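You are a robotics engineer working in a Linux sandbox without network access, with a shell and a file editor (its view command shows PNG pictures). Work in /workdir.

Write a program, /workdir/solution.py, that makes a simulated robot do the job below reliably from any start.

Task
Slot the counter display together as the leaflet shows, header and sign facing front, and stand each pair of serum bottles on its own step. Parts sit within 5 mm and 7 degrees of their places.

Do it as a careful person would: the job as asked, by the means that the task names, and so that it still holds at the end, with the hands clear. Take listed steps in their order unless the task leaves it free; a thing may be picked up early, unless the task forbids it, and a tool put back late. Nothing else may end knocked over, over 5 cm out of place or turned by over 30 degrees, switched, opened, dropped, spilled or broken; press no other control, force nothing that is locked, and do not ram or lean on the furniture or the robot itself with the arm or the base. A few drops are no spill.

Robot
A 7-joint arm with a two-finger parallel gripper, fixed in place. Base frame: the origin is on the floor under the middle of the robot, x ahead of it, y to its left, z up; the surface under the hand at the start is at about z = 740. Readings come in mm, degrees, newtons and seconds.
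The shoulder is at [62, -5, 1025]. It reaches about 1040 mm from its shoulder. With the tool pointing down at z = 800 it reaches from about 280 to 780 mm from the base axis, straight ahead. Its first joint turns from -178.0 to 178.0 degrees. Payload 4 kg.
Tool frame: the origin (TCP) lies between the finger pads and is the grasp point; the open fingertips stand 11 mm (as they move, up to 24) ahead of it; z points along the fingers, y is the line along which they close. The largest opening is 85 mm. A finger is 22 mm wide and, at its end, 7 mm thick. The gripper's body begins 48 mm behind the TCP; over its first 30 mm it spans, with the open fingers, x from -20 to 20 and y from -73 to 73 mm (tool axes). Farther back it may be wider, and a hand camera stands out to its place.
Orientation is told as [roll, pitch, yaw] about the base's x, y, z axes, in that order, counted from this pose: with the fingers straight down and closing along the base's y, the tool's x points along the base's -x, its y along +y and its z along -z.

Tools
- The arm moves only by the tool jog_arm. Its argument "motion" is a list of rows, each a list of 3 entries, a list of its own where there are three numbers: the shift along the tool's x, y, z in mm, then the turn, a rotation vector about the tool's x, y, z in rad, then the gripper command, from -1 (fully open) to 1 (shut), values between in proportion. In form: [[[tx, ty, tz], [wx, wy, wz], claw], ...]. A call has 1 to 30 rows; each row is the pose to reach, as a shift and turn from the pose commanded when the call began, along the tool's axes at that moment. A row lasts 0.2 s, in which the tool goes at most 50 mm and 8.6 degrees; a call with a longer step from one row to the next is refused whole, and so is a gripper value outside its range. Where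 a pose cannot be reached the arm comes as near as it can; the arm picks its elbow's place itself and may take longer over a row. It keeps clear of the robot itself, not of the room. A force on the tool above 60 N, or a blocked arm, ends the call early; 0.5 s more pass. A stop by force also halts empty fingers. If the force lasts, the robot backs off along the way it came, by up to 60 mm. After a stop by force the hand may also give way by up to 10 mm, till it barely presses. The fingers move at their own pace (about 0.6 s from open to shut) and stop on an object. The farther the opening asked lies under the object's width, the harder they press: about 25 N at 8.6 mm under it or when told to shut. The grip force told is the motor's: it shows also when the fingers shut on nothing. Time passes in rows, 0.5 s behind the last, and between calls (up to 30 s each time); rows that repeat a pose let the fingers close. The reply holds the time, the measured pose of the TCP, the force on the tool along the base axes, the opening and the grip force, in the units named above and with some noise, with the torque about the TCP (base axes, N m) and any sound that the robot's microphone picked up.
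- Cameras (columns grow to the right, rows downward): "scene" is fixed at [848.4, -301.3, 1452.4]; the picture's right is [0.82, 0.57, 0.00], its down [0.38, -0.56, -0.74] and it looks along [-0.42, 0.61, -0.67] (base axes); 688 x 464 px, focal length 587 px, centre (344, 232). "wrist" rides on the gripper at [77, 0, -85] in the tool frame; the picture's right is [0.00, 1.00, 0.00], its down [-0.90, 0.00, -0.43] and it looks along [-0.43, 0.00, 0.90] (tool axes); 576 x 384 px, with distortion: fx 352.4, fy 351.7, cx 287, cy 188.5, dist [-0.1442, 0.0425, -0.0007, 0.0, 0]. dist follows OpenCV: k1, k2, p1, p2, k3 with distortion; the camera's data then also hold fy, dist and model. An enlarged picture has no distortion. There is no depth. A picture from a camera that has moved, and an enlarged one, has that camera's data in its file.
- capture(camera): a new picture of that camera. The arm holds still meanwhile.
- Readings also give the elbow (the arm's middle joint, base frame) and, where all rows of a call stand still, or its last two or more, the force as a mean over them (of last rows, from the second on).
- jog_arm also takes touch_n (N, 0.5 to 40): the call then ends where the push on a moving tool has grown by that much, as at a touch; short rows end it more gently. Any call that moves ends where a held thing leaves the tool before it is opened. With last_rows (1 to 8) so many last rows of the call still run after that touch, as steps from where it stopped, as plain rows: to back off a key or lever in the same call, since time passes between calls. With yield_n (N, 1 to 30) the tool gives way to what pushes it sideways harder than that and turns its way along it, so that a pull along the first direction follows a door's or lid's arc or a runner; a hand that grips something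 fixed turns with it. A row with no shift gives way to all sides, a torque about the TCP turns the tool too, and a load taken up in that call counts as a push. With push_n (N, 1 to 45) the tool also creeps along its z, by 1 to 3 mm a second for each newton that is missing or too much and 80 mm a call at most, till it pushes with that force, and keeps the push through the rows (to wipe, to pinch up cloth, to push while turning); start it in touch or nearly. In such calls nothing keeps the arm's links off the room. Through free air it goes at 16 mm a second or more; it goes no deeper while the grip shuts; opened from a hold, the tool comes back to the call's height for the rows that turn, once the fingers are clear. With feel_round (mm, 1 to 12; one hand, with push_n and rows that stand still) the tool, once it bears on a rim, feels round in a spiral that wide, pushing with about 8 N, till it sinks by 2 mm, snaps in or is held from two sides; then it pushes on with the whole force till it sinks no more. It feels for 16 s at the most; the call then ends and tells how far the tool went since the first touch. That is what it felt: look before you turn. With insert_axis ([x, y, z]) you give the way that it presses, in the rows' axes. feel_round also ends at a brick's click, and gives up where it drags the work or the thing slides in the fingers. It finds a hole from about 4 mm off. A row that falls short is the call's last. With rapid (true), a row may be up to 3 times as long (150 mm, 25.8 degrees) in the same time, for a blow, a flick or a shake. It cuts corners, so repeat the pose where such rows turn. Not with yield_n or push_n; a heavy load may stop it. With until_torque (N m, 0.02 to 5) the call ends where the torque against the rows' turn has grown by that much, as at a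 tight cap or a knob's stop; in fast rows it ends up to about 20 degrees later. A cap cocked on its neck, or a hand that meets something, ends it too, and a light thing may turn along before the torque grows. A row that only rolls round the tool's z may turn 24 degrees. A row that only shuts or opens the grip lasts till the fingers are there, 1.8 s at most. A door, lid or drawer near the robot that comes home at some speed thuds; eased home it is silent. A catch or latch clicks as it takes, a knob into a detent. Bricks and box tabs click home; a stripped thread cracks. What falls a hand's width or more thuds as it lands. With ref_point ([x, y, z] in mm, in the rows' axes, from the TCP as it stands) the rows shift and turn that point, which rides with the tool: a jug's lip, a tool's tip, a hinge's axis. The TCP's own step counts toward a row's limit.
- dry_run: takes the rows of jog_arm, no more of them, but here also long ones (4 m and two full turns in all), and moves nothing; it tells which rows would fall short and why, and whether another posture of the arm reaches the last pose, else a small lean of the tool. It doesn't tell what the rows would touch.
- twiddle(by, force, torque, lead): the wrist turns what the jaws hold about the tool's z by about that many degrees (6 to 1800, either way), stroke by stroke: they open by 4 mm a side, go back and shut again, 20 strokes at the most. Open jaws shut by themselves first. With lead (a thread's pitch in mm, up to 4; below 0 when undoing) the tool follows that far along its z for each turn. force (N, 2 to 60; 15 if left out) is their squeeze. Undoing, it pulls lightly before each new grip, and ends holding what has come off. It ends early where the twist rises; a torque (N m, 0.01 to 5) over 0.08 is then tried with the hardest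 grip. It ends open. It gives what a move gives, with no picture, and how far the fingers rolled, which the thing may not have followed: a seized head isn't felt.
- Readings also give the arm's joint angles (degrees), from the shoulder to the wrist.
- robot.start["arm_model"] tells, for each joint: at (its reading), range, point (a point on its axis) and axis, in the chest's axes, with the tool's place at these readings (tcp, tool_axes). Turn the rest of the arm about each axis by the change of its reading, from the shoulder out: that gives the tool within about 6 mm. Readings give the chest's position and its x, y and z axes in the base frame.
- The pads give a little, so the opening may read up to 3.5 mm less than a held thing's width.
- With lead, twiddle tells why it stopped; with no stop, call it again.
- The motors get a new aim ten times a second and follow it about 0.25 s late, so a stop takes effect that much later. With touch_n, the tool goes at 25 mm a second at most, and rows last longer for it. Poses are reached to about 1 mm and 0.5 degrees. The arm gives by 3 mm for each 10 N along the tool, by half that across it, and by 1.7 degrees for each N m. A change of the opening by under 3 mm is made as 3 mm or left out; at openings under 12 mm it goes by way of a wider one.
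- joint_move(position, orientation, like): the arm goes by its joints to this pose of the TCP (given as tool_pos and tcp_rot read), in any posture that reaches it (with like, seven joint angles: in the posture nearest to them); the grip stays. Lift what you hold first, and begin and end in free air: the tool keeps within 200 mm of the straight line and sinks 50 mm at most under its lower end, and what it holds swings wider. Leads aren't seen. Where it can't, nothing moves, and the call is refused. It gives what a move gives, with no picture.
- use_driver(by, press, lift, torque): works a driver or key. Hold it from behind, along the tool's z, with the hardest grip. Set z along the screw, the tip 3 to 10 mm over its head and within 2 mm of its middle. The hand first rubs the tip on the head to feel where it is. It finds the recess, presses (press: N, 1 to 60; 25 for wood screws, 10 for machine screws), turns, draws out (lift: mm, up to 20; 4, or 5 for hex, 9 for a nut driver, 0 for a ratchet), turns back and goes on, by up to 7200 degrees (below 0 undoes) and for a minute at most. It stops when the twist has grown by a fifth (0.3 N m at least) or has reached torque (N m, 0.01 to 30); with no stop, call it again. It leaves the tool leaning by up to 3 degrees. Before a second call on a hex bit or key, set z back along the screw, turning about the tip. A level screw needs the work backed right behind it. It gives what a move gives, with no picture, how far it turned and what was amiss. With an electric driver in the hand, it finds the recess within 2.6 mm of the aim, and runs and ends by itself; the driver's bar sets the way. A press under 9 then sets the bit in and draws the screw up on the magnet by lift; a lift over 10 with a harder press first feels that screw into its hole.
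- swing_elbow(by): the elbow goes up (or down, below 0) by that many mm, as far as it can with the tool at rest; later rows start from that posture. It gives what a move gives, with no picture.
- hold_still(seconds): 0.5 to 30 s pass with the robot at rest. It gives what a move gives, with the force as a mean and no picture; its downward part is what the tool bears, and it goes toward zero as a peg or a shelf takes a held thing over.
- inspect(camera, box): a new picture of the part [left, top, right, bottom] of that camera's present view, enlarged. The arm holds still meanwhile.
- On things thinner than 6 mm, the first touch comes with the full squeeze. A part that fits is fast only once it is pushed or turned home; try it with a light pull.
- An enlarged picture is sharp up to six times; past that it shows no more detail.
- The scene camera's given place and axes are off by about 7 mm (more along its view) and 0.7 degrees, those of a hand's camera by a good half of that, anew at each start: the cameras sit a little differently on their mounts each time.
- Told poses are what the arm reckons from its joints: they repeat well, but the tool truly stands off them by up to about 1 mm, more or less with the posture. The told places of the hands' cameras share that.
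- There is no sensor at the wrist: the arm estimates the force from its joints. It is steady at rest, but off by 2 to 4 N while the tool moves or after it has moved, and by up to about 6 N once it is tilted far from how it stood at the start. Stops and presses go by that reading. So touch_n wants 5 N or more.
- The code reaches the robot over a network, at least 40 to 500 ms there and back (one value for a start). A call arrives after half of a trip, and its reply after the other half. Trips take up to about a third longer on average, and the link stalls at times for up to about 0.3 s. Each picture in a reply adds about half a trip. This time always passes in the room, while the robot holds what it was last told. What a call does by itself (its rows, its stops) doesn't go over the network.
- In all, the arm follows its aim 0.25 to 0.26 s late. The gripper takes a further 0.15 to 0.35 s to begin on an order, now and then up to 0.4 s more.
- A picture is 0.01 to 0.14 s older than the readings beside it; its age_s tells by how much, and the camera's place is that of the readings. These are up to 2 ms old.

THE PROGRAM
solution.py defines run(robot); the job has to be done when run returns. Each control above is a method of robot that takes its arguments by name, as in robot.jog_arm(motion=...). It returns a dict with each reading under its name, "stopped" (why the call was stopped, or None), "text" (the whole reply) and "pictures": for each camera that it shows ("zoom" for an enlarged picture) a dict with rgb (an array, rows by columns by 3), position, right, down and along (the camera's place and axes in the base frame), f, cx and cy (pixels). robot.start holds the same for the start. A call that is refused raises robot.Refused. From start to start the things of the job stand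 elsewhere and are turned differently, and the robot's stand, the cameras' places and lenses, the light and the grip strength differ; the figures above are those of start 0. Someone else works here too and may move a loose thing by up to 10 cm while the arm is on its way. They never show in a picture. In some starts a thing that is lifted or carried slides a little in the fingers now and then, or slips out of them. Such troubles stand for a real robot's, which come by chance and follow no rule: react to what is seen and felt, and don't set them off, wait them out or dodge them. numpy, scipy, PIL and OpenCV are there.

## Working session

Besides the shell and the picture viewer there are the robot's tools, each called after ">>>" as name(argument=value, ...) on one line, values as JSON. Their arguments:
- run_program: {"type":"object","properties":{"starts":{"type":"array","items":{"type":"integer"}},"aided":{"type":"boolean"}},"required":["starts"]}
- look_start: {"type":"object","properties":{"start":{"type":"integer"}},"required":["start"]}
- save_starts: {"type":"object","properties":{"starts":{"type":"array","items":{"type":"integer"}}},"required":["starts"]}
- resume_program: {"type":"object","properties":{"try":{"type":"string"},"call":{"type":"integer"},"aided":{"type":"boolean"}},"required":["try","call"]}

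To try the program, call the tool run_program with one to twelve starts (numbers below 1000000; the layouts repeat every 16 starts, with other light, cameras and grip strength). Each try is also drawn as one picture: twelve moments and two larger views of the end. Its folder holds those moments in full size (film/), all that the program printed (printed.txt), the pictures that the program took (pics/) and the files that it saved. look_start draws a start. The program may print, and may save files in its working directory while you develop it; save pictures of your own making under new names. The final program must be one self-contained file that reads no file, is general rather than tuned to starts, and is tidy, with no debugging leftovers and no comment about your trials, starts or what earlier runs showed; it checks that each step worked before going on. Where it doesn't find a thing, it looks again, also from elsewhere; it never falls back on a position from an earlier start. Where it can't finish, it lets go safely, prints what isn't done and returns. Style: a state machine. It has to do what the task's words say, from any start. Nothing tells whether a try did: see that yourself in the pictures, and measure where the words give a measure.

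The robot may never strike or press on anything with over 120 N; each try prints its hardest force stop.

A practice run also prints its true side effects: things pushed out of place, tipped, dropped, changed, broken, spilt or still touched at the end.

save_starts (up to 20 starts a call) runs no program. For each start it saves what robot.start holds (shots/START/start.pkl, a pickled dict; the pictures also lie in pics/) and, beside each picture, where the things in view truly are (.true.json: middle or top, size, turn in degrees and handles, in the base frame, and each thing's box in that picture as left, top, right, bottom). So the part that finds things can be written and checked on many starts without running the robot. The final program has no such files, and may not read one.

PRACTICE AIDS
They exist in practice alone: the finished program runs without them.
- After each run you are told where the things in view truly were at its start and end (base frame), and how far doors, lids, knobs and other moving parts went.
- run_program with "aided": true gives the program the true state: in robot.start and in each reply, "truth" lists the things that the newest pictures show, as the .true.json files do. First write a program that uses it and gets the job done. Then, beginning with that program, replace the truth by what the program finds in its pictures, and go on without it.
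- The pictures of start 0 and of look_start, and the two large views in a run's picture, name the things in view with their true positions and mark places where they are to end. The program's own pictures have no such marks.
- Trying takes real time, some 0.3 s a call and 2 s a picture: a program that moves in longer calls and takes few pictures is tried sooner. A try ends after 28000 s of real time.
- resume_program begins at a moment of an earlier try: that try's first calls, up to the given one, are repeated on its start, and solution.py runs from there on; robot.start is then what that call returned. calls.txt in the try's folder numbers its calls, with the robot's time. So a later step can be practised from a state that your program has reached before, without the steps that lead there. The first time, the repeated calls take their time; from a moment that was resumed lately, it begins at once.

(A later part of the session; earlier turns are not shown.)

```bash
cd /workdir && cat src/d_bench.py
```

```text
from c_arm import *


# ------------------------------------------------------------------ where things are

BOARD_LEVEL = 748.0
BOARD = (-380, 380), (-200, 120)        # round the plinth's middle
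GROUND = Solids.join([Solids.box(*BOARD, (-8, 0)), Solids.box((-900, 900), (-260, 900), (-200, -8))])
# The room that is left to the leaflet and to what may stand on the table to both sides.
SURROUNDINGS = Solids.join([Solids.box((-360, 380), (0, 200), (0, 320)).at(shift(0, 135, 0) @ turn(X, -30)),
                            Solids.box((-900, -560), (-240, 900), (-8, 130)),
                            Solids.box((560, 900), (-240, 900), (-8, 130))])
LOOSELY = 12, 10                        # how far off a part may be that is still in its seat
STOCK = {STEP: 3, SIDE: 2, HEADER: 1, SIGN: 1, **{bottle: 2 for bottle in BOTTLES}}


@dataclass(eq=False)
class Spot:
    """A pose in which a part can rest, and how it goes in or comes out there."""
    shape: Shape
    pose: np.ndarray
    depth: float        # the lift that frees the part
    mouth: float        # the height over the part's middle about which it may lean
    lean: float         # the most that it may lean meanwhile
    name: str = ""      # of a seat in the display
    on: tuple = ()      # the seats of the parts that carry it
    base: Body = None   # the rack or plinth in whose slot it lies

    @property
    def risk(self):
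        """The cost of setting a part down here: a plate that stands free may topple."""
        return 2.0 if self.shape in RACKS and self.base is None else 0.0

    def wedges_at(self, lean):
        """How far over its seat the header binds in its forks when it leans that much."""
        if self.shape is not HEADER or not self.on:
            return 0.0
        return max(self.depth - 4 - 2 / np.tan(np.radians(lean + 0.1)), 0)


def make_seats():
    """The parts' places in the plinth's frame, in the leaflet's order."""
    side_z = SIDE_SLOT_FLOOR + 76
    sides = tuple(Spot(SIDE, shift(x, SIDE_Y, side_z), 20, -58, 2, name + " side")
                  for x, name in ((SIDE_X, "right"), (-SIDE_X, "left")))
    steps = [Spot(STEP, shift(0, SIDE_Y + y, side_z + z - 3), 40, 3, 12, name + " step", sides)
             for (y, z), name in zip(TREADS, ("front", "middle", "top"))]
    header = Spot(HEADER, shift(0, SIDE_Y + FORK_Y, side_z + FORK_FLOOR + 32.5), 27, -9, 20, "header", sides)
    bottles = [Spot(bottle, step.pose @ shift(x, 0, RECESS_FLOOR + 34), 6, -31, 2, f"{name} {bottle.name}", (step,))
               for step, bottle in zip(steps[::-1], BOTTLES[::-1])
               for x, name in ((-RECESS_X, "left"), (RECESS_X, "right"))]
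    sign = Spot(SIGN, shift(0, SIGN_Y, SIGN_SLOT_FLOOR + 21), 14, -9, 2, "sign")
    return [*sides, *steps, header, *bottles, sign]


SEATS = make_seats()
# The turns in which a plate can stand in a slot that runs along x.
STANDS = {SIDE: [turn(Z, 90), turn(Z, 90) @ turn(X, -90)],
          HEADER: [turn(Y, spin) for spin in (0, 90, -90)],
          SIGN: [turn(Y, spin) for spin in (0, 90, -90, 180)]}
PLINTH_SLOTS = {SIDE: [shift(x, SIDE_Y, SIDE_SLOT_FLOOR) @ turn(Z, 90) for x in (-SIDE_X, SIDE_X)],
                SIGN: [shift(0, SIGN_Y, SIGN_SLOT_FLOOR)]}


def standing(shape, foot, attitude):
    """The pose in which a part, turned to an attitude, has its lowest edge or face at a foot."""
    points = apply(attitude, shape.points)
    lowest = points[points[:, 2] < points[:, 2].min() + 0.5]
    middle = (lowest.min(0) + lowest.max(0)) / 2
    return foot @ shift(-middle[0], -middle[1], -points[:, 2].min()) @ attitude


def nearest_twin(shape, pose, like):
    return max((pose @ twin for twin in shape.twins), key=lambda T: (T[:3, :3] * like[:3, :3]).sum())


def misfit(shape, pose, wanted):
    """The shift (along wanted's axes) and the angle between two poses of a part."""
    turned = norm(offset(wanted, nearest_twin(shape, pose, wanted))[3:])
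    return offset(wanted, pose)[:3], angle(pose[:3, 2], wanted[:3, 2]) if shape.round else turned


def convincing(shape, fit, plainly=0.0):
    """Whether the pictures show the part where the fit has it."""
    return fit.seen > (25 if shape.round else 50) and fit.support > shape.proof + plainly * (1 - shape.proof)


def together(fits):
    seen = sum(fit.seen for fit in fits)
    return Fit(fits[0].pose, seen, sum(fit.seen * fit.support for fit in fits) / max(seen, 1))


def grid(frame, xs, ys, spacing):
    return apply(frame, np.mgrid[xs[0]:xs[1]:spacing, ys[0]:ys[1]:spacing, 0:1].reshape(3, -1).T)


def upside_down(sign, views, others):
    """Whether the pictures show the lettering in the half of the sign that was taken for the lower."""
    halves = [grid(sign.pose @ shift(0, -2, 0) @ turn(X, 90), (-20, 21), zs, 1.5) for zs in ((4, 13), (-13, -4))]
    reds = [], []
    for view in views:
        if angle(view.eye - place(sign.pose), -sign.pose[:3, 1]) < 70:
            for points, red in zip(halves, reds):
                at = view.project(points)
                shown = view.holds(at, 2) & ~Solids.join([view.hand, others]).hide(view.eye, points, 0.5)
                red.extend(tint(view.rgb(at))[0][shown])
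    return min(map(len, reds)) > 20 and np.mean(reds[0]) > np.mean(reds[1]) + 0.12


class Bench:
    """The plinth, the parts that have been found and the things that they stand on."""

    def __init__(self, plinth_pose):
        self.plinth = Body(PLINTH, plinth_pose)
        self.frame = plinth_pose @ shift(0, 0, -13)     # on the board, where the plinth first stood
        self.parts = []
        self.homes = []                                 # where parts stood at first
        self.racks = []
        self.traces = {}                                # for each shape, the poses near which a part was lost
        self.refusals = set()                           # slots' bases and the shapes that didn't go in there

    @property
    def level(self):
        return place(self.frame)[2]

    @property
    def bodies(self):
        return [self.plinth, *self.parts]

    def solids(self, but=()):
        return Solids.join(body.solids for body in self.bodies + self.racks if body not in but)

    def supports(self, but=()):
        """All that a part may rest on."""
        return Solids.join([self.solids(but), GROUND.at(self.frame)])

    def obstacles(self, but=()):
        return Solids.join([self.supports(but), SURROUNDINGS.at(self.frame)])

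    def note_homes(self):
        """Keeps the parts' first places as spots to set them down at, and the racks there."""
        self.homes = [Body(part.shape, part.pose) for part in self.parts]
        for part in self.parts:
            if part.shape in RACKS:
                along = np.cross(part.pose[:3, :3] @ part.shape.normal, Z)
                pose = shift(*place(part.pose)[:2], self.level + 6) @ turn(Z, heading(along))
                self.racks.append(Body(RACKS[part.shape], pose))

    def at_home(self, part):
        return any(norm(place(part.pose) - place(home.pose)) < 6 for home in self.homes)

    def lose(self, part):
        """Forgets where a part is, but not where it was."""
        self.parts.remove(part)
        self.traces[part.shape] = [part.pose]

    def missing(self):
        return [shape for shape, count in STOCK.items()
                for _ in range(count - sum(part.shape is shape for part in self.parts))]

    # -------------------------------------------------------------- seats and other spots

    def seat_pose(self, seat):
        return self.plinth.pose @ seat.pose

    def occupant(self, seat, shifted=4.0, turned=5.5):
        """The part that sits properly in a seat, if any."""
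        for part in self.parts:
            if part.shape is seat.shape:
                by, degrees = misfit(part.shape, part.pose, self.seat_pose(seat))
                if norm(by) < shifted and by[2] < 0.7 * shifted and degrees < turned:
                    return part
        return None

    def goal(self, seat):
        """A seat as a spot on the bench, following the parts that carry it."""
        pose = self.seat_pose(seat)
        mouth = apply(pose, Z * seat.mouth)
        drift = np.zeros(3)
        for below in seat.on:
            part, nominal = self.occupant(below, *LOOSELY), self.seat_pose(below)
            if part:
                drift += apply(nearest_twin(part.shape, part.pose, nominal) @ inv(nominal), mouth) - mouth
        return replace(seat, pose=shift(drift / max(len(seat.on), 1)) @ pose, base=self.plinth)

    def over_plinth(self, body):
        return (np.abs(apply(inv(self.plinth.pose), place(body.pose))[:2]) < (100, 111)).all()

    def mounted(self):
        """The plinth and the parts that stand on it."""
        return [body for body in self.bodies if self.over_plinth(body)]

    def spot_of(self, body):
        """How a part comes out of where it rests."""
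        shape, pose = body.shape, body.pose
        bottom = body.points[:, 2].min() - place(pose)[2]
        for seat in SEATS:
            by, degrees = misfit(shape, pose, self.seat_pose(seat))
            if seat.shape is shape and norm(by) < 25 and degrees < 25:
                return Spot(shape, pose, seat.depth, seat.mouth, seat.lean + 2)
        if shape in RACKS and abs(pose[2, :3] @ shape.normal) < 0.3:
            return Spot(shape, pose, 20 if self.over_plinth(body) else 13, bottom + 8, 9)
        return Spot(shape, pose, 3, bottom, 22 if shape is STEP and pose[2, 2] > 0.97 else 3)

    def unhooking(self, part):
        """The turns that bring a step level when it hangs aslant on another part by its upper notch."""
        tilt = angle(part.pose[:3, 2], Z)
        if part.shape is not STEP or not 7 < tilt < 70:
            return []
        notch = apply(part.pose, (SIDE_X * np.sign(part.pose[2, 0]), 0, -6))
        if self.solids([part]).clearance(notch[None]) > 3:
            return []
        axis = unit(np.cross(part.pose[:3, 2], Z))
        return [turned_about(notch, axis, degrees) for degrees in np.linspace(0, tilt, 8)[1:]]

    def slots(self, shape):
        """The slots that take a plate: each as its base and a frame on its floor."""
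        slots = [(rack, rack.pose @ shift(0, 0, -6)) for rack in self.racks
                 if rack.shape is not RACKS[SIGN] or shape is SIGN]
        slots += [(self.plinth, self.plinth.pose @ floor) for floor in PLINTH_SLOTS.get(shape, ())]
        return [(base, floor) for base, floor in slots if (base, shape) not in self.refusals]

    def clearings(self, part, attitude, near):
        """Up to two poses of a part, turned to an attitude, where the board has room for it."""
        taken = np.concatenate([body.points for body in self.bodies + self.racks if body is not part])
        pose = standing(part.shape, UPRIGHT, attitude)
        spots = grid(UPRIGHT, *BOARD, 15)
        prints = (spots[:, None] + apply(pose, part.shape.points[::len(part.shape.points) // 50]))[..., :2]
        room = KDTree(apply(inv(self.frame), taken)[:, :2]).query(prints, distance_upper_bound=60)[0].min(1)
        within = (np.abs(prints - np.mean(BOARD, 1)) < np.ptp(BOARD, axis=1) / 2).all((1, 2))
        inland = prints[..., 1].min(1) - BOARD[1][0] + 10
        worth = np.minimum(room, inland).clip(None, 60) - 0.08 * norm(apply(self.frame, spots) - near, axis=1)
        poses, free = [], within & (room > 12)
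        while free.any() and len(poses) < 2:
            best = spots[free][worth[free].argmax()]
            free &= norm(spots - best, axis=1) > 200
            poses.append(self.frame @ shift(best) @ pose)
        return poses

    def stages(self, part, near, anyhow):
        """Free spots to set a part down at; anyhow includes those in other attitudes."""
        shape = part.shape
        if shape in RACKS:
            places = [(base, standing(shape, floor @ flip, stand)) for base, floor in self.slots(shape)
                      for flip in (UPRIGHT, HALF_TURN) for stand in STANDS[shape][:None if anyhow else 1]]
        else:
            places = [(None, home.pose) for home in self.homes if home.shape is shape]
        if anyhow and shape is not SIGN:
            places += [(None, pose) for rest in STANDS.get(shape, [UPRIGHT]) + shape.rests[1:]
                       for yaw in range(0, shape.headings(rest), 45)
                       for pose in self.clearings(part, turn(Z, yaw) @ rest, near)]
        bodies = [(base, Body(shape, pose)) for base, pose in places]
        return [replace(self.spot_of(body), lean=2, base=base) for base, body in bodies
                if self.solids([part, base]).clearance(body.points) > 5]

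    # -------------------------------------------------------------- keeping track

    def follow_up(self, views, extra=(), reaches=(7, 4, *NEAR)):
        """Fits all that is known to new pictures and takes over what they bear out.

        extra holds the Plays of bodies that may have moved farther than the rest.
        Returns each body's Fit.
        """
        special = [play.bodies[0] for play in extra]
        mounted = self.mounted()
        bodies = self.bodies + [body for body in special if body not in self.bodies]
        plays = [Play(mounted, (6, 6, 1, 0.05, 0.05, 2)), *extra]
        for part in self.parts:
            if part not in special:
                give, tilt = 0.6 if part in mounted else 2.5, 0.8 if part.shape in RACKS else 0.2
                plays.append(Play([part], (give, give, 0.4, tilt, tilt, give / 2)))
        fixed = {view.camera: (1, 1, 1, 0.08, 0.08, 0.08) for view in views if not view.camera.on_hand}
        mounts = {camera: camera.correction for camera in fixed}
        fits = dict(zip(bodies, refine(bodies, views, plays, reaches, self.solids(bodies), fixed)))
        for camera, mount in mounts.items():
            camera.correction = mount
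        display = together([fits[body] for body in mounted])
        for body, fit in fits.items():
            riding = body in mounted and body not in special
            if convincing(PLINTH, display) if riding else convincing(body.shape, fit):
                body.pose = fit.pose
        return {**fits, self.plinth: display}

    def relocate(self, views):
        """Looks for the plinth round where it was and moves what stands on it along; True if found."""
        mounted, best = self.mounted(), None
        spots = grid(self.plinth.pose @ shift(0, 0, -13), (-130, 130), (-130, 130), 8)
        for seed in search(PLINTH, views, resting_poses(PLINTH, views, spots)):
            for facing in (UPRIGHT, HALF_TURN):
                move = seed.pose @ facing @ inv(self.plinth.pose)
                moved = [Body(body.shape, move @ body.pose) for body in mounted]
                fits = refine(moved, views, [Play(moved, RESTING)], FAR)
                if best is None or together(fits).merit > together(best).merit:
                    best = fits
        found = best is not None and convincing(PLINTH, together(best))
        if found:
            adopt(mounted, best)
        return found

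    def recount(self, views, plainly=0.0):
        """Checks every part against the pictures and looks for the missing; True if all are found.

        A missing part has to show by so much more plainly than one that is where it was.
        """
        if not convincing(PLINTH, self.follow_up(views)[self.plinth]):
            self.relocate(views)
        for shape in dict.fromkeys(self.missing()):
            self.find(shape, views, plainly)
        fits = self.follow_up(views, reaches=NEAR)
        gone = [part for part in self.parts if fits[part].seen > 150 and not convincing(part.shape, fits[part])]
        for part in gone:
            self.lose(part)
        for shape in dict.fromkeys(self.missing() if gone else ()):
            self.find(shape, views, plainly)
        for part in self.parts:
            if part.shape is SIGN and upside_down(part, views, self.solids([part])):
                part.pose = part.pose @ turn(Y, 180)
        return not self.missing()

    def floor(self, shape, back):
        """Places on and beside the board, up to so far back, where a part may rest."""
        small = shape.round or shape is SIGN
        return grid(self.frame, (-520, 520), (-260 if small else -205, back), 5 if small else 7)

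    def find_upright(self, shape, views):
        """Looks for the parts of a shape that stand on the board."""
        poses = resting_poses(shape, views, self.floor(shape, 150))
        self.admit(shape, search(shape, views, poses, self.solids(), False, 14, STOCK[shape]), views, RESTING)

    def find(self, shape, views, plainly):
        """Looks for the missing parts of a shape, however they stand, lie or lean."""
        masked = [view.without(self.bodies + self.racks) for view in views]
        traces = self.traces.get(shape, [])
        spots = np.r_[self.floor(shape, 220), grid(self.plinth.pose @ shift(0, 0, 13), (-100, 100), (-111, 111), 6)]
        space = apply(self.frame, np.moveaxis(np.mgrid[-520:520:8, -260:260:8, 0:230:8], 0, -1))
        guesses = [resting_poses(shape, masked, spots, rest) for rest in shape.rests]
        guesses += [resting_poses(shape, masked, spots[norm(spots - place(pose), axis=1) < 130]) for pose in traces[:1]]
        guesses += [loose_poses(shape, masked, space, 8, colour) for colour in {shape.colour, shape.back}]
        likely = [self.seat_pose(seat) for seat in SEATS if seat.shape is shape] + traces
        fits = [fit_one(shape, pose, views, (5,) * 6, self.solids(), FAR[1:]) for pose in likely]
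        for poses in guesses:
            fits += search(shape, masked, poses, self.solids(), True, 5, self.missing().count(shape))
        self.admit(shape, fits, views, (2,) * 6, plainly)

    def admit(self, shape, fits, views, freedom, plainly=0.0):
        """Takes up the best of these fits that show plainly and rest on something without cutting into it."""
        for fit in sorted(fits, key=lambda fit: -fit.merit):
            if shape in self.missing():
                fit = fit_one(shape, fit.pose, views, freedom, self.solids(), NEAR[1:])
                part = Body(shape, fit.pose)
                if (convincing(shape, fit, plainly) and fit.least > shape.proof / 2
                        and self.obstacles().clearance(part.points) < 6
                        and self.supports([self.plinth]).clearance(part.points) > (-9.5 if shape.round else -3.5)
                        and self.solids().clearance(part.solids.poses[:, :3, 3]) > 0):
                    self.parts.append(part)


def adopt(bodies, fits):
    for body, fit in zip(bodies, fits):
        body.pose = fit.pose


def balance_on_plinth(views, plinth_pose):
    """Takes a camera's colour cast from the plinth's bare top."""
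    patch = grid(plinth_pose @ shift(0, 0, 13), (-55, 56), (-80, 100), 10)
    pixels = []
    for view in views:
        at = view.project(patch)
        pixels.append(view.rgb(at)[view.holds(at, 2) & ~view.hand.hide(view.eye, patch, 5)] / view.camera.gains)
    if sum(map(len, pixels)) > 30:
        views[0].camera.balance(np.concatenate(pixels), PLINTH_RGB)


def find_plinth(view):
    """The plinth's rough pose from one picture, or None."""
    spots = grid(shift(0, 0, BOARD_LEVEL), (-400, 1000), (-1000, 1000), 10)
    fits = search(PLINTH, [view], resting_poses(PLINTH, [view], spots))
    fits = [fit_one(PLINTH, fit.pose, [view], (20, 20, 10, 1, 1, 20), reaches=FAR) for fit in fits]
    best = max(fits, key=lambda fit: fit.merit, default=None)
    return best.pose if best and best.seen > 450 and best.support > 0.5 else None


def take_stock(views, rough):
    """Corrects the wrist camera on the plinth and finds the parts; None if it isn't the plinth."""
    camera, mount = views[0].camera, (4, 4, 6, 0.5, 0.5, 0.5)
    camera.correction = np.eye(4)
    spots = grid(shift(*place(rough)[:2], BOARD_LEVEL), (-120, 120), (-120, 120), 8)
    seeds = [(fit, np.eye(4)) for fit in search(PLINTH, views, resting_poses(PLINTH, views, spots))]
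    for _ in range(3):
        trials = []
        for (seed, camera.correction), facing in product(seeds, (UPRIGHT, HALF_TURN)):
            body = Body(PLINTH, levelled(seed.pose, BOARD_LEVEL + 13) @ facing)
            plays = [Play([body], (20, 20, 3, 0, 0, 20))]
            trials.append((refine([body], views, plays, (14, *FAR), cameras={camera: mount})[0], camera.correction))
        seeds = sorted(trials, key=lambda trial: -trial[0].merit)[:1]
    if not seeds or seeds[0][0].support < 0.55:
        return None
    fit, camera.correction = seeds[0]
    balance_on_plinth(views, fit.pose)
    bench = Bench(fit.pose)
    for shape in STOCK:
        bench.find_upright(shape, views)
    bodies = bench.bodies
    plays = [Play([body], (5, 5, 0.2, 0, 0, 5)) for body in bodies] + [Play(bodies, (0, 0, 3, 0, 0, 0))]
    adopt(bodies, refine(bodies, views, plays, NEAR, cameras={camera: mount}))
    bench.frame = bench.plinth.pose @ shift(0, 0, -13)
    bench.note_homes()
    return bench


def correct_scene_camera(bench, views):
    """Lines the scene camera up with the things whose poses the wrist camera has measured."""
    camera, racks = views[0].camera, bench.solids(bench.bodies)
    trials = []
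    for tilt in [(0, 0), (0.7, 0.7), (0.7, -0.7), (-0.7, 0.7), (-0.7, -0.7)]:
        camera.correction = turn([*tilt, 0])
        fits = refine(bench.bodies, views, [], (20, 14, *FAR), racks, {camera: (7, 7, 10, 0.8, 0.8, 0.8)})
        trials.append((sum(fit.merit for fit in fits), camera.correction))
    camera.correction = max(trials, key=lambda trial: trial[0])[1]
    balance_on_plinth(views, bench.plinth.pose)
```

```bash
cd /workdir && cat src/e_plan.py
```

```text
from d_bench import *


# ------------------------------------------------------------------ grasps and routes

MARGIN = 25.0       # the room that the hand and its load keep on their way
STAND_OFF = 50.0    # how far back the hand stops to look before it grasps
HOVER = 22.0        # how far over its place a part is held for the last look
SKIM = 5.0          # from how high the fingertips feel their way down beside a flat part
RIM = 6.0           # how far the fingers reach over the edge of a plate that they scoop up
STAGING = 2.0       # the cost of setting a part down and taking it anew


@dataclass(eq=False)
class Grasp:
    pose: np.ndarray        # the tool in the part's frame
    width: float            # what it holds
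    opening: float          # how wide the fingers come in
    release: float          # how wide they let go
    cost: float
    skims: bool = False     # whether the fingertips have to reach down to what the part lies on
    scoop: float = 0.0      # the fingers' slant, if it takes a lying plate by an edge with a gap under it
    sure: bool = True       # whether the part can be measured well enough in it to be seated


@lru_cache(maxsize=None)
def hand_points(opening):
    return hand_solids(opening).surface(9)


def pinches(point, closing, way, tilts, openings, cost=0.0, beyond=0.0, skims=False):
    """Grasps whose pads end at or beyond a point, tilted about the line along which they close."""
    attitude = np.eye(4)
    attitude[:3, :3] = np.array([np.cross(closing, way), closing, way]).T
    back = shift(0, 0, beyond - tip_reach(openings[0]))
    return [Grasp(shift(point) @ attitude @ turn(Y, tilt) @ flip @ back, *openings, cost, skims)
            for tilt in tilts for flip in (UPRIGHT, HALF_TURN)]


def edge_pinches(shape, point, closing, openings, cost):
    """Grasps across the edges of a plate, from either face and at any slant."""
    grasps = []
    for way in (shape.normal, -shape.normal):
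        for tilt in range(-60, 61, 15):
            corner = 11 * abs(np.sin(np.radians(tilt)))
            for past, skims in ((-1.0, True), (5.0, False)):
                tips = point + way * (shape.thickness / 2 + past - corner)
                grasps += pinches(tips, closing, way, [tilt], openings, cost + skims, skims=skims)
    return grasps


@lru_cache(maxsize=None)
def usual_grasps(shape):
    """Grasps from above for a part that stands upright."""
    tilts = range(-45, 46, 5)
    if shape is SIDE:
        return pinches((0, 36, 4), X, -Z, range(-20, 21, 4), (6, 30, 17))
    if shape is STEP:
        return [grasp for x in (0, 25, 50) for grasp in
                pinches((x, 0, -6.5), Y, -Z, tilts[1::2], (44, 62, 55), 0.02 * x)]
    if shape is HEADER:
        return [grasp for x in range(-60, 61, 15) for grasp in
                pinches((x, 0, header_top(x) - 50), Y, -Z, tilts, (6, 34, 44), 0.01 * abs(x))]
    if shape is SIGN:
        return [grasp for z in (4, 8, 11) for grasp in
                pinches((0, 0, z), Y, -Z, range(-20, 21, 10), (4, 16, 15), 0.3 * (z - 4))]
    return pinches((0, 0, 3), Y, -Z, (0, 5, 10, 20), (26, 44, 37))


@lru_cache(maxsize=None)
def all_grasps(shape):
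    """The usual grasps, and those for a part that has fallen."""
    all_round, grasps = range(0, 360, 15), []
    if shape is SIDE:
        for y, z in ((30, 0), (70, 20), (65, -50), (0, -50), (-65, -50)):
            grasps += pinches((0, y, z), X, -Z, all_round, (6, 24, 17), 1.5, 8)
        grasps += edge_pinches(SIDE, np.array([0, 79.5, 56]), Y, (25, 39, 37), 2)
        grasps += edge_pinches(SIDE, np.array([0, 53, 25]), Y, (78, 85, 85), 3)
        grasps += edge_pinches(SIDE, np.array([0, -62, -48.5]), Z, (55, 69, 67), 3)
    elif shape is STEP:
        for x in (0, 45, 78):
            grasps += pinches((x, 0, 0), Y, -Z, all_round, (44, 60, 55), 1 + 0.01 * x, 5)
        for x, y in product((0, 45), (-19, 19)):
            grasps += pinches((x, y, 0), Z, -Y, all_round, (30, 46, 42), 2, 14)
    elif shape is HEADER:
        for x, z in product((-75, 0, 75), (-25, 15)):
            grasps += pinches((x, 0, z), Y, -Z, all_round, (6, 24, 20), 1.5, 8)
        rim = [((x, 0, header_top(x)), -unit(np.array([x / 98 ** 2, 0, (header_top(x) - 23.5) / 29 ** 2])))
               for x in 98 * np.cos(np.radians(range(10, 171, 5)))]
        rim += [((x, 0, -52.5), Z) for x in (-86, *range(-56, 57, 8), 86)]
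        rim += [((x, 0, z), -X * np.sign(x)) for x, z in product((-98, 98), range(-42, 20, 8))]
        for (point, way), (slant, opening, cost) in product(rim, ((40, 22, 3), (50, 27, 5))):
            grasps += [replace(grasp, scoop=slant, sure=False)
                       for grasp in pinches(point, Y, way, [0], (6, opening, 20), cost, RIM)]
    elif shape is SIGN:
        for x, z in product((-22, 0, 22), (-7, 7)):
            grasps += pinches((x, 0, z), Y, -Z, all_round, (4, 16, 15), 2, 4)
        for z in (-9, 9):
            grasps += edge_pinches(SIGN, Z * z, X, (80, 85, 85), 3)
        for x in (-22, 22):
            grasps += edge_pinches(SIGN, X * x, Z, (42, 56, 54), 2)
    else:
        for z, tilt in product((0, -10), range(35, 136, 10)):
            cos, sin = np.cos(np.radians(tilt)), np.sin(np.radians(tilt))
            across = pinches((0, 0, z - 10 * cos), Y, -Z, [tilt], (26, 42, 37), 1, (7.5 - 11 * abs(cos)) / sin)
            grasps += [replace(grasp, sure=False) for grasp in across]
    hands = {grasp.opening: hand_solids(grasp.opening) for grasp in grasps}
    return usual_grasps(shape) + [grasp for grasp in grasps
                                  if hands[grasp.opening].at(grasp.pose).clearance(shape.points) > 1.5]


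def scooping(part, grasp):
    """The tool's poses before the edge of a lying plate, with a fingertip under it, and on the way up."""
    flat = part.pose @ grasp.pose
    fingers, under = flat[:3, 2], -np.sign(flat[2, 1])
    hinge, inward = part.points[(part.points @ fingers).argmax()], unit(fingers * [1, 1, 0])
    angles = np.linspace(0, grasp.scoop + 90 - angle(fingers, Z), 6)
    turns = [turned_about(hinge, np.cross(Z, inward), degrees) for degrees in angles]
    T = turns[-1] @ flat
    edge = apply(flat, (0, under * grasp.width / 2, tip_reach(grasp.width) - RIM))
    pad = apply(T, (0, under * grasp.opening / 2, tip_reach(grasp.opening) - RIM))
    arc = [shift(apply(raised, edge) - pad + 2 * inward) @ T for raised in turns]
    return [shift(-9 * inward) @ arc[0], *arc]


# The planner's rounds: the grasps, how often the part may be taken anew, and the cost that ends the search.
SEARCH_ORDER = [(usual_grasps, 0, 9), (usual_grasps, 1, 14), (all_grasps, 0, 10), (all_grasps, 1, 19),
                (all_grasps, 4, np.inf)]


@dataclass
class Plan:
    part: Body
    grasp: Grasp
    source: Spot        # where the part rests, as the twin pose that the grasp refers to
    target: Spot        # where it is to go, likewise
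    cost: float


class Planner:
    """Chooses grasps and collision-free ways within the arm's reach."""

    def __init__(self, arm):
        self.arm = arm
        self.mishaps = []       # poses that the tool failed to reach or to grasp at

    def held_over(self, spot, grasp, height):
        """The tool's pose with the part lifted out of a spot, leaning as the reach demands; and the lean."""
        T = shift(Z * height) @ spot.pose @ grasp.pose
        across = unit(T[:3, 1] * [1, 1, 0])
        facing = across @ self.arm.outward(place(T))
        pivot = place(spot.pose) + Z * spot.mouth - across * np.sign(facing) * (grasp.width / 2 - 3)
        return self.arm.lean(T, pivot, np.cross(Z, across) if abs(facing) > 0.6 else None)

    def before(self, T):
        """The pose from which the hand goes straight in to T."""
        return self.arm.lean(T @ shift(0, 0, -STAND_OFF), apply(T, (0, 0, 10)))[0]

    def room(self, T, grasp, opening, obstacles):
        """The room round the hand and the wrist at a grasp and on the way to it."""
        points, wrist = hand_points(opening), self.arm.wrist(T)
        room = obstacles.clearance(apply(T, points))
        if grasp.skims and room > -1:
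            room = obstacles.clearance(apply(shift(Z * SKIM) @ T, points))
        if room > 0:
            forearm = wrist - self.arm.forearm(wrist) * np.array([[0], [90], [180]])
            room = min(room, obstacles.clearance(apply(self.before(T), points)),
                       obstacles.distances(forearm).min() - 75)
        return room

    def failures(self, T):
        return sum(norm(place(T) - place(pose)) < 80 and norm(offset(T, pose)[3:]) < 18 for pose in self.mishaps)

    def access(self, spot, grasp, opening, obstacles):
        """The cheapest way to hold a part in a spot with this grasp: (cost, twin spot)."""
        options = []
        for twin in spot.shape.twins:
            T = spot.pose @ twin @ grasp.pose
            if T[2, 2] < 0.1 and (abs(T[2, 1]) < 0.3 or not spot.shape.round):
                way, tilt = replace(spot, pose=spot.pose @ twin), angle(T[:3, 2], -Z)
                top, lean = self.held_over(way, grasp, spot.depth)
                cramped = norm((self.arm.wrist(top) - self.arm.shoulder)[:2]) < 0.39 * self.arm.span
                if lean <= spot.lean and self.arm.at_ease(top) and not cramped:
                    options.append((4 * lean / spot.lean + 0.1 * lean + 0.015 * tilt + 0.0005 * tilt ** 2
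                                    + abs(self.arm.roll(T)) / 100 + 1.5 * self.failures(T) ** 2, way))
        best = np.inf, None
        for cost, way in sorted(options, key=lambda option: option[0]):
            if cost < best[0]:
                room = self.room(self.held_over(way, grasp, 0)[0], grasp, opening, obstacles)
                cost += 0.1 * max(9 - room, 0) ** 2
                if room > 0.5 and cost < best[0]:
                    best = cost, way
        return best

    def scoop_access(self, part, grasp, obstacles):
        """What it costs to scoop a plate up, and the spot that it is raised to."""
        if abs((part.pose @ grasp.pose)[2, 1]) > 0.8:
            way = scooping(part, grasp)
            room = min(self.room(T, grasp, grasp.opening, obstacles) for T in way[:2])
            if room > 0 and self.arm.at_ease(way[0]) and self.arm.at_ease(way[1]):
                raised = Spot(part.shape, way[-1] @ inv(grasp.pose), 10, 0, 2)
                cost, spot = self.access(raised, grasp, grasp.opening, obstacles)
                return cost + 0.5 * max(5 - room, 0), spot
        return np.inf, None

    def plan(self, bench, part, seat, held=None, direct=True):
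        """The next move of a part toward a seat, if need be to a spot where it can be taken anew.

        With direct off, the part is only to be set down out of the way. Returns None if that can't be done.
        """
        obstacles, goal = bench.obstacles([part]), bench.goal(seat)
        source = None if held else bench.spot_of(part)

        @lru_cache(maxsize=None)
        def access(spot, grasp):
            if spot is goal and not grasp.sure:
                return np.inf, None
            return self.access(spot, grasp, grasp.release if spot is goal else grasp.opening, obstacles)

        @lru_cache(maxsize=None)
        def pick_up(grasp):
            return self.scoop_access(part, grasp, obstacles) if grasp.scoop else access(source, grasp)

        @lru_cache(maxsize=None)
        def stages_for(family):
            return [stage for stage in bench.stages(part, self.arm.shoulder, family is all_grasps)
                    if direct or held or norm(place(stage.pose) - place(part.pose)) > 100]

        def onward_costs(stages, grasps, regrasps):
            """What it costs to bring the part to the seat by way of each stage; legs to stages count half."""
            grasps = [grasp for grasp in grasps if not grasp.scoop and (regrasps > 1 or access(goal, grasp)[1])]
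            holds = np.array([[access(stage, grasp)[0] + grasp.cost / 2 for grasp in grasps] for stage in stages])
            seating = np.array([access(goal, grasp)[0] + grasp.cost / 2 for grasp in grasps])
            stops = STAGING + np.array([stage.risk for stage in stages])
            costs = stops + (holds + seating).min(1, initial=np.inf)
            for _ in range(regrasps - 1):
                holding = (holds / 2 + costs[:, None]).min(0)
                costs = np.minimum(costs, stops + (holds / 2 + holding).min(1))
            return costs if direct else np.minimum(costs, 60 + stops)

        best = Plan(part, held, source, goal, np.inf)
        for family, regrasps, enough in SEARCH_ORDER:
            grasps = family(part.shape)
            picks = {held: (0, None)} if held else {grasp: pick_up(grasp) for grasp in grasps}
            picks = {grasp: pick for grasp, pick in picks.items() if pick[0] < np.inf}
            stages = stages_for(family) if picks and regrasps else []
            targets = [(goal, 1, 0)] if direct else []
            if stages:
                targets += zip(stages, [0.5] * len(stages), onward_costs(stages, grasps, regrasps))
            targets.sort(key=lambda target: target[2])
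            for (target, share, onward), (grasp, (pick, start)) in product(targets, picks.items()):
                if (grasp.cost + pick) * share + onward < best.cost:
                    put, end = access(target, grasp)
                    cost = (grasp.cost + pick + put) * share + onward
                    if cost < best.cost:
                        best = Plan(part, grasp, start, end, cost)
            if best.cost < enough:
                return best
        return None

    def route(self, goal, points, obstacles):
        """Poses to a goal that keep the points (in the tool frame) clear, and the room at each."""
        start = self.arm.pose
        ends = [obstacles.clearance(apply(T, points)) for T in (start, goal)]
        extremes = points[::len(points) // 60]
        high = max(place(start)[2], place(goal)[2])
        best = np.inf, None, None
        for midway, rise, inward in product((0.5, 0, 1), (0, 20, 40, 65, 90, 120, 160, 200, 260), (0, 70, 140)):
            cost = rise + inward + 100 * (midway != 0.5)
            if cost < best[0]:
                corners = [np.r_[place(T)[:2], high + rise] for T in (start, goal)]
                middle = np.mean(corners, 0)
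                corners.insert(1, middle - self.arm.outward(middle) * inward)
                poses = self.arm.sweep(start, goal, corners, midway)
                rooms = np.array([obstacles.clearance(apply(T, points)) for T in poses])
                swung = np.array([[norm((apply(T, extremes) - apply(end, extremes))[:, :2], axis=1).min()
                                   for T in poses] for end in (start, goal)])
                wanted = np.minimum(MARGIN, (np.array(ends)[:, None] - 1 + 0.4 * swung).min(0))
                cost += 25 * max((wanted - rooms).max(), 0) + 250 * any(not self.arm.at_ease(T) for T in poses[2:])
                if cost < best[0]:
                    best = cost, poses, rooms
        return best[1:]
```

```bash
cd /workdir && cat src/c_arm.py && cat tools/build.py && cat tools/lg.py && ls tools
```

```text
from b_vision import *


# ------------------------------------------------------------------ the arm

DOWN = np.diag([-1.0, 1.0, -1.0, 1.0])      # the tool's axes at a reading of [0, 0, 0]
ROW_SHIFT, ROW_TURN = 40.0, 7.5             # the longest rows in free air


class Arm:
    """Moves the tool through poses and keeps the latest readings."""

    def __init__(self, robot):
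        self.robot, self.reading = robot, robot.start
        self.claw = -1.0
        model = robot.start["arm_model"]
        joints = np.array(model["point"], float)
        self.shoulder = np.r_[joints[0, :2], joints[1, 2]] + robot.start["chest position"]
        self.upper, self.fore = norm(joints[3] - joints[1]), norm(joints[5] - joints[3])
        self.hand_length = norm(model["tcp"] - joints[5])
        self.span = self.upper + self.fore - 7
        self.ranges = np.array(model["range"], float)

    @property
    def pose(self):
        T = shift(self.reading["tool_pos"])
        T[:3, :3] = Rotation.from_euler("xyz", self.reading["tcp_rot"], degrees=True).as_matrix()
        return T @ DOWN

    @property
    def width(self):
        return float(self.reading["width"])

    @property
    def solids(self):
        """The hand, the forearm and the upper arm as they stand."""
        elbow = np.array(self.reading["elbow"], float)
        links = [hand_solids(self.width).at(self.pose)]
        for end in (self.shoulder, self.wrist(self.pose)):
            axis = np.cross(Z, end - elbow)
            link = shift((elbow + end) / 2) @ turn(unit(axis), angle(Z, end - elbow))
            links.append(Solids(link, (55, 55, norm(end - elbow) / 2 + 40), 55))
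        return Solids.join(links)

    @property
    def strained(self):
        """Whether a joint stands at an end of its range."""
        return np.abs(self.ranges.T - self.reading["joint angles"]).min() < 3

    def wrist(self, T):
        return place(T) - T[:3, 2] * self.hand_length

    def stretch(self, T):
        return norm(self.wrist(T) - self.shoulder)

    def outward(self, point):
        return unit((point - self.shoulder) * [1, 1, 0])

    def forearm(self, wrist):
        """The way from the elbow to the wrist, with the elbow up."""
        distance = np.clip(norm(wrist - self.shoulder), 0.3 * self.span, self.span)
        cosine = (distance ** 2 + self.fore ** 2 - self.upper ** 2) / (2 * distance * self.fore)
        ray = unit(wrist - self.shoulder)
        return ray * cosine + unit(ray * ray[2] - Z) * np.sqrt(1 - cosine ** 2)

    def forearm_axes(self, wrist):
        """The forearm's way, and the ways across it to its right and to its upper side."""
        forearm, right = self.forearm(wrist), np.cross(self.outward(wrist), Z)
        return forearm, right, np.cross(right, forearm)

    def unrolled(self, point, fingers):
        """The tool's pose at a point with its fingers along a way, when the wrist is bent but not wound."""
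        forearm, _, over = self.forearm_axes(point - fingers * self.hand_length)
        x = over - (forearm + fingers) * (fingers @ over) / (1 + forearm @ fingers)
        T = shift(point)
        T[:3, :3] = np.array([x, np.cross(fingers, x), fingers]).T
        return T

    def roll(self, T):
        """How far the hand is wound, from -180 to 180; it can't pass from one end to the other."""
        return heading(T[:3, 0] @ self.unrolled(place(T), T[:3, 2])[:3, :3])

    def at_ease(self, T):
        """Whether the elbow and the wrist keep well within their ranges at a pose."""
        forearm, right, over = self.forearm_axes(self.wrist(T))
        fingers, roll = T[:3, 2], self.roll(T)
        bend, sideways = angle(forearm, fingers), heading([-fingers @ over, -fingers @ right])
        if bend > 20 and abs(sideways) < 100:
            free = bend < 113 and abs(roll) < 170 and abs(roll - sideways) < 158
        else:
            free = bend < 45 and abs(roll) < 100
        return free and 0.38 * self.span < self.stretch(T) <= self.span + 1

    def lean(self, T, pivot=None, axis=None, slack=0.0):
        """Leans a pose about an axis till it is within reach; returns it and the angle."""
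        if self.stretch(T) <= self.span - slack:
            return T, 0.0
        pivot = place(T) if pivot is None else pivot
        toward = np.cross(self.outward(place(T)), Z)
        axis = toward if axis is None else axis * (1 if axis @ toward > 0 else -1)
        angles = np.arange(0, 70, 0.25)
        turns = Rotation.from_rotvec(angles[:, None] * axis, degrees=True)
        within = norm(turns.apply(self.wrist(T) - pivot) + pivot - self.shoulder, axis=1) <= self.span - slack
        if not within.any():
            return T, np.inf
        return turned_about(pivot, axis, angles[within.argmax()]) @ T, angles[within.argmax()]

    def sweep(self, start, end, corners, midway):
        """Poses by way of three corners that turn from start to end without winding the wrist up.

        midway is the share of the turn that is done at the middle corner.
        """
        knots = np.array([place(start), *corners, place(end)])
        shares = np.array([0, 0, midway, 1, 1])
        rolls = self.roll(start), self.roll(end)
        turning = max(abs(rolls[1] - rolls[0]) / 7, angle(start[:3, 2], end[:3, 2]) / 5)
        counts = np.maximum(norm(np.diff(knots, axis=0), axis=1) / 15, np.diff(shares) * turning)
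        marks = np.r_[0, np.cumsum(counts + 1e-6)]
        poses = []
        for mark in np.linspace(0, marks[-1], int(marks[-1]) + 2)[1:-1]:
            share = np.interp(mark, marks, shares)
            point = np.array([np.interp(mark, marks, knot) for knot in knots.T])
            fingers = unit(start[:3, 2] * (1 - share) + end[:3, 2] * share - Z * 1e-3)
            T = self.unrolled(point, fingers) @ turn(Z, np.interp(share, (0, 1), rolls))
            poses.append(self.lean(T, slack=min(mark, marks[-1] - mark, 6))[0])
        return poses + [end]

    def follow(self, poses, speed=1.0, rest=0, **options):
        """Moves through the poses, each at a share of the full speed; False if the arm was stopped."""
        poses = [self.pose, *poses]
        changes = np.array([offset(a, b) for a, b in zip(poses, poses[1:])])
        spans = np.maximum(norm(changes[:, :3], axis=1) / ROW_SHIFT, norm(changes[:, 3:], axis=1) / ROW_TURN)
        clock = np.r_[0, np.cumsum(spans / speed + 1e-6)]
        rows = []
        for moment in np.linspace(0, clock[-1], int(clock[-1]) + 2)[1:]:
            k = min(np.searchsorted(clock, moment), len(changes)) - 1
            rows.append(poses[k] @ twist(changes[k] * (moment - clock[k]) / (clock[k + 1] - clock[k])))
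        rows += rows[-1:] * rest
        for first in range(0, len(rows), 30):
            steps = [offset(self.pose, T) for T in rows[first:first + 30]]
            motion = [[s[:3].tolist(), np.radians(s[3:]).tolist(), self.claw] for s in steps]
            self.reading = self.robot.jog_arm(motion=motion, **options)
            miss = offset(self.pose, rows[first:first + 30][-1])
            if self.reading["stopped"] or norm(miss[:3]) > 9 or norm(miss[3:]) > 4:
                return False
        return True

    def unwind(self, T):
        """Goes through free air to a pose, in the elbow-up posture that the plans count on."""
        like = [heading(self.outward(self.wrist(T))), 20, 0, 85, 0, 75, -self.roll(T)]
        angles = Rotation.from_matrix((T @ DOWN)[:3, :3]).as_euler("xyz", degrees=True)
        self.reading = self.robot.joint_move(position=place(T).tolist(), orientation=angles.tolist(),
                                             like=[float(joint) for joint in like])

    def raise_elbow(self):
        wrist = self.wrist(self.pose)
        if self.reading["elbow"][2] < (wrist - self.forearm(wrist) * self.fore)[2] - 30:
            self.reading = self.robot.swing_elbow(by=200)

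    def settle(self, T):
        """Takes up what a move fell short of its end."""
        for _ in range(3):
            miss = offset(self.pose, T)
            if norm(miss[:3]) < 0.25 and norm(miss[3:]) < 0.15 or not self.follow([T], 0.3):
                break

    def grip(self, opening):
        self.claw = float(np.clip(1 - opening / 42.5, -1, 1))
        self.follow([self.pose], rest=3)


class Eyes:
    """Takes pictures with both cameras."""

    def __init__(self, arm):
        self.arm = arm
        self.cameras = {"scene": Camera(), "wrist": Camera(on_hand=True)}
        self.first = {name: self.view(arm.reading["pictures"][name], name) for name in self.cameras}
        for view in self.first.values():
            view.camera.balance(view.brightest(), BRIGHTEST_RGB)
        self.mount = inv(arm.pose) @ self.first["wrist"].told

    def view(self, picture, camera):
        return View(picture, self.cameras[camera], self.arm.solids)

    def look(self, camera):
        return self.view(self.arm.robot.capture(camera=camera)["pictures"][camera], camera)

    def zoom(self, points):
        """An enlarged picture from the scene camera round these points."""
        whole = self.first["scene"]
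        size = np.array([whole.width, whole.height])
        at = whole.project(points)
        half = size / 2 * np.clip(((np.ptp(at, axis=0) + 16) / size).max(), 1 / 6, 0.9)
        middle = np.clip((at.min(0) + at.max(0)) / 2, half, size - half)
        box = [int(round(edge)) for edge in (*(middle - half), *(middle + half))]
        return self.view(self.arm.robot.inspect(camera="scene", box=box)["pictures"]["zoom"], "scene")

    def facing(self, point, attitude, distance):
        """The tool's pose, turned like attitude, from which its camera looks at a point."""
        T = attitude.copy()
        sight = (T @ self.mount @ turn(X, 8))[:3, 2]
        T[:3, 3] = point - sight * distance - T[:3, :3] @ place(self.mount)
        return T
"""build.py [dev] [RUN:CALL[:STATE] ...]: dev adds the hook; RUN:CALL embeds snapshots for resume_program."""
import sys,re,glob,pickle,zlib,base64,os
def source(dev):
    out=''
    for p in sorted(glob.glob('/workdir/src/[a-f]_*.py'))+['/workdir/tools/devhook.py']*dev:
        s=re.sub(r'\Afrom [a-z]_\w+ import \*\n\n\n','',open(p).read())
        out+=(s if not out else '\n\n'+s)
    return out
if __name__=='__main__':
    out=source(len(sys.argv)>1); cases=[]
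    for a in sys.argv[2:]:
        run,call,*st=a.split(':'); d=f'/workdir/runs/{run}'; rec=pickle.load(open(d+'/calls.pkl','rb'))
        s=[s for s in pickle.load(open(d+'/snaps.pkl','rb')) if s[0]==int(call)][0]
        pos=[c[2]['tool_pos'] for c in rec[:s[0]+1] if c[2] and 'tool_pos' in c[2]][-1]
        cases.append((rec[0][2],s[0],st[0] if st else s[1],s[2],pos))
    if cases: out=out.replace('RESUME=None','RESUME=%r'%base64.b64encode(zlib.compress(pickle.dumps(cases))))
    if os.environ.get('UNTIL'): out=out.replace('UNTIL=None','UNTIL=%r'%os.environ['UNTIL'])
    if os.environ.get('DROP'): out=out.replace('DROP=None','DROP=%s'%os.environ['DROP'])
    open('/workdir/solution.py','w').write(out)
"""lg.py RUNPREFIX: only the unusual lines of each log, and the end state against the truth."""
import sys,glob,re,pickle,numpy as np
NORMAL={'survey>choose','choose>approach','approach>grasp','grasp>carry','grasp>lift','aim>insert','insert>release','verify>choose','choose>review','review>stop'}
for d in sorted(glob.glob(f'/workdir/runs/{sys.argv[1]}*'),key=lambda d:int(d.split('start')[1])):
    L=open(d+'/log.txt').read().split('\n'); print('==',d.split('/')[-1],'layout',int(d.split('start')[1])%16,L[-2].split()[1] if len(L)>1 and len(L[-2].split())>1 else '',open(d+'/printed.txt').read().strip()[:200])
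    seat=''; n=0
    for l in L:
        w=l.split()
        if not w: continue
        m=re.search(r'choose>approach (.*?) cost',l)
        if m: seat=m.group(1)
        odd=len(w)<3 or w[2] not in NORMAL or "missing ['" in l or "to ''" in l
        m=re.search(r'slip\(([^)]*)\)',l)
        if m and max(map(abs,map(float,m.group(1).split())))>3.5: odd=True
        m=re.search(r'misfit\(([^)]*)\) ([\d.]+)',l)
        if m and (np.linalg.norm(list(map(float,m.group(1).split())))>3 or float(m.group(2))>3): odd=True
        m=re.search(r'fit (\d+)/([\d.]+)',l)
        if m and float(m.group(2))<(.4 if 'bottle' in seat else .55): odd=True
        if odd:
            n+=1
            if n<=int(sys.argv[2] if len(sys.argv)>2 else 14): print('  ',seat[:12].ljust(12),l[:175])
    try:
        rec=pickle.load(open(d+'/calls.pkl','rb')); T=[c[2]['truth'] for c in rec if c[2] and c[2].get('truth') and any('plinth' in t['name'] for t in c[2]['truth'])][-1]
        pl=[t for t in T if 'plinth' in t['name']][0]; yk=[k for k in pl if k.startswith(('turn','yaw'))][0]; a=np.radians(pl[yk]); R=np.array([[np.cos(a),np.sin(a),0],[-np.sin(a),np.cos(a),0],[0,0,1]])
        W=[('side',x,9.3,69) for x in(70,-70)]+[('step',0,-52.3+53*k,46+30*k) for k in range(3)]+[('header',0,88.5,151),('sign',0,-97.7,20)]+[('bottle',x,-52.3+53*k,89+30*k) for k in range(3) for x in(32,-32)]
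        E=[]
        for nm,*p in W:
            c=[(np.linalg.norm(R@(np.array(t['centre'])-pl['centre'])-p),t) for t in T if nm in t['name']]
            e,t=min(c,key=lambda c:c[0],default=(99,dict(tilt=0,**{yk:pl[yk]}))); y=0 if nm=='bottle' else abs((t[yk]-pl[yk]+180)%360-180); y=min(y,180-y) if nm=='step' else y
            E.append((nm,e,max(t['tilt'],y)))
        print('   END worst mm %s %.1f, deg %s %.0f'%(*max(E,key=lambda e:e[1])[:2],*max(E,key=lambda e:e[2])[::2]))
    except Exception as e: print('   END ?',repr(e))
aided.py
anom.py
base.py
bench_hand.py
bench_rest.py
bench_survey.py
build.py
cal0.py
col.py
collect.py
dev.py
devhook.py
ed.py
jumps.py
lg.py
log.txt
mont.py
plantest.py
r1.py
recs.py
rp.py
setup2.py
t1.py
tab.py
vt.py
wristtest.py
x0.npy
```

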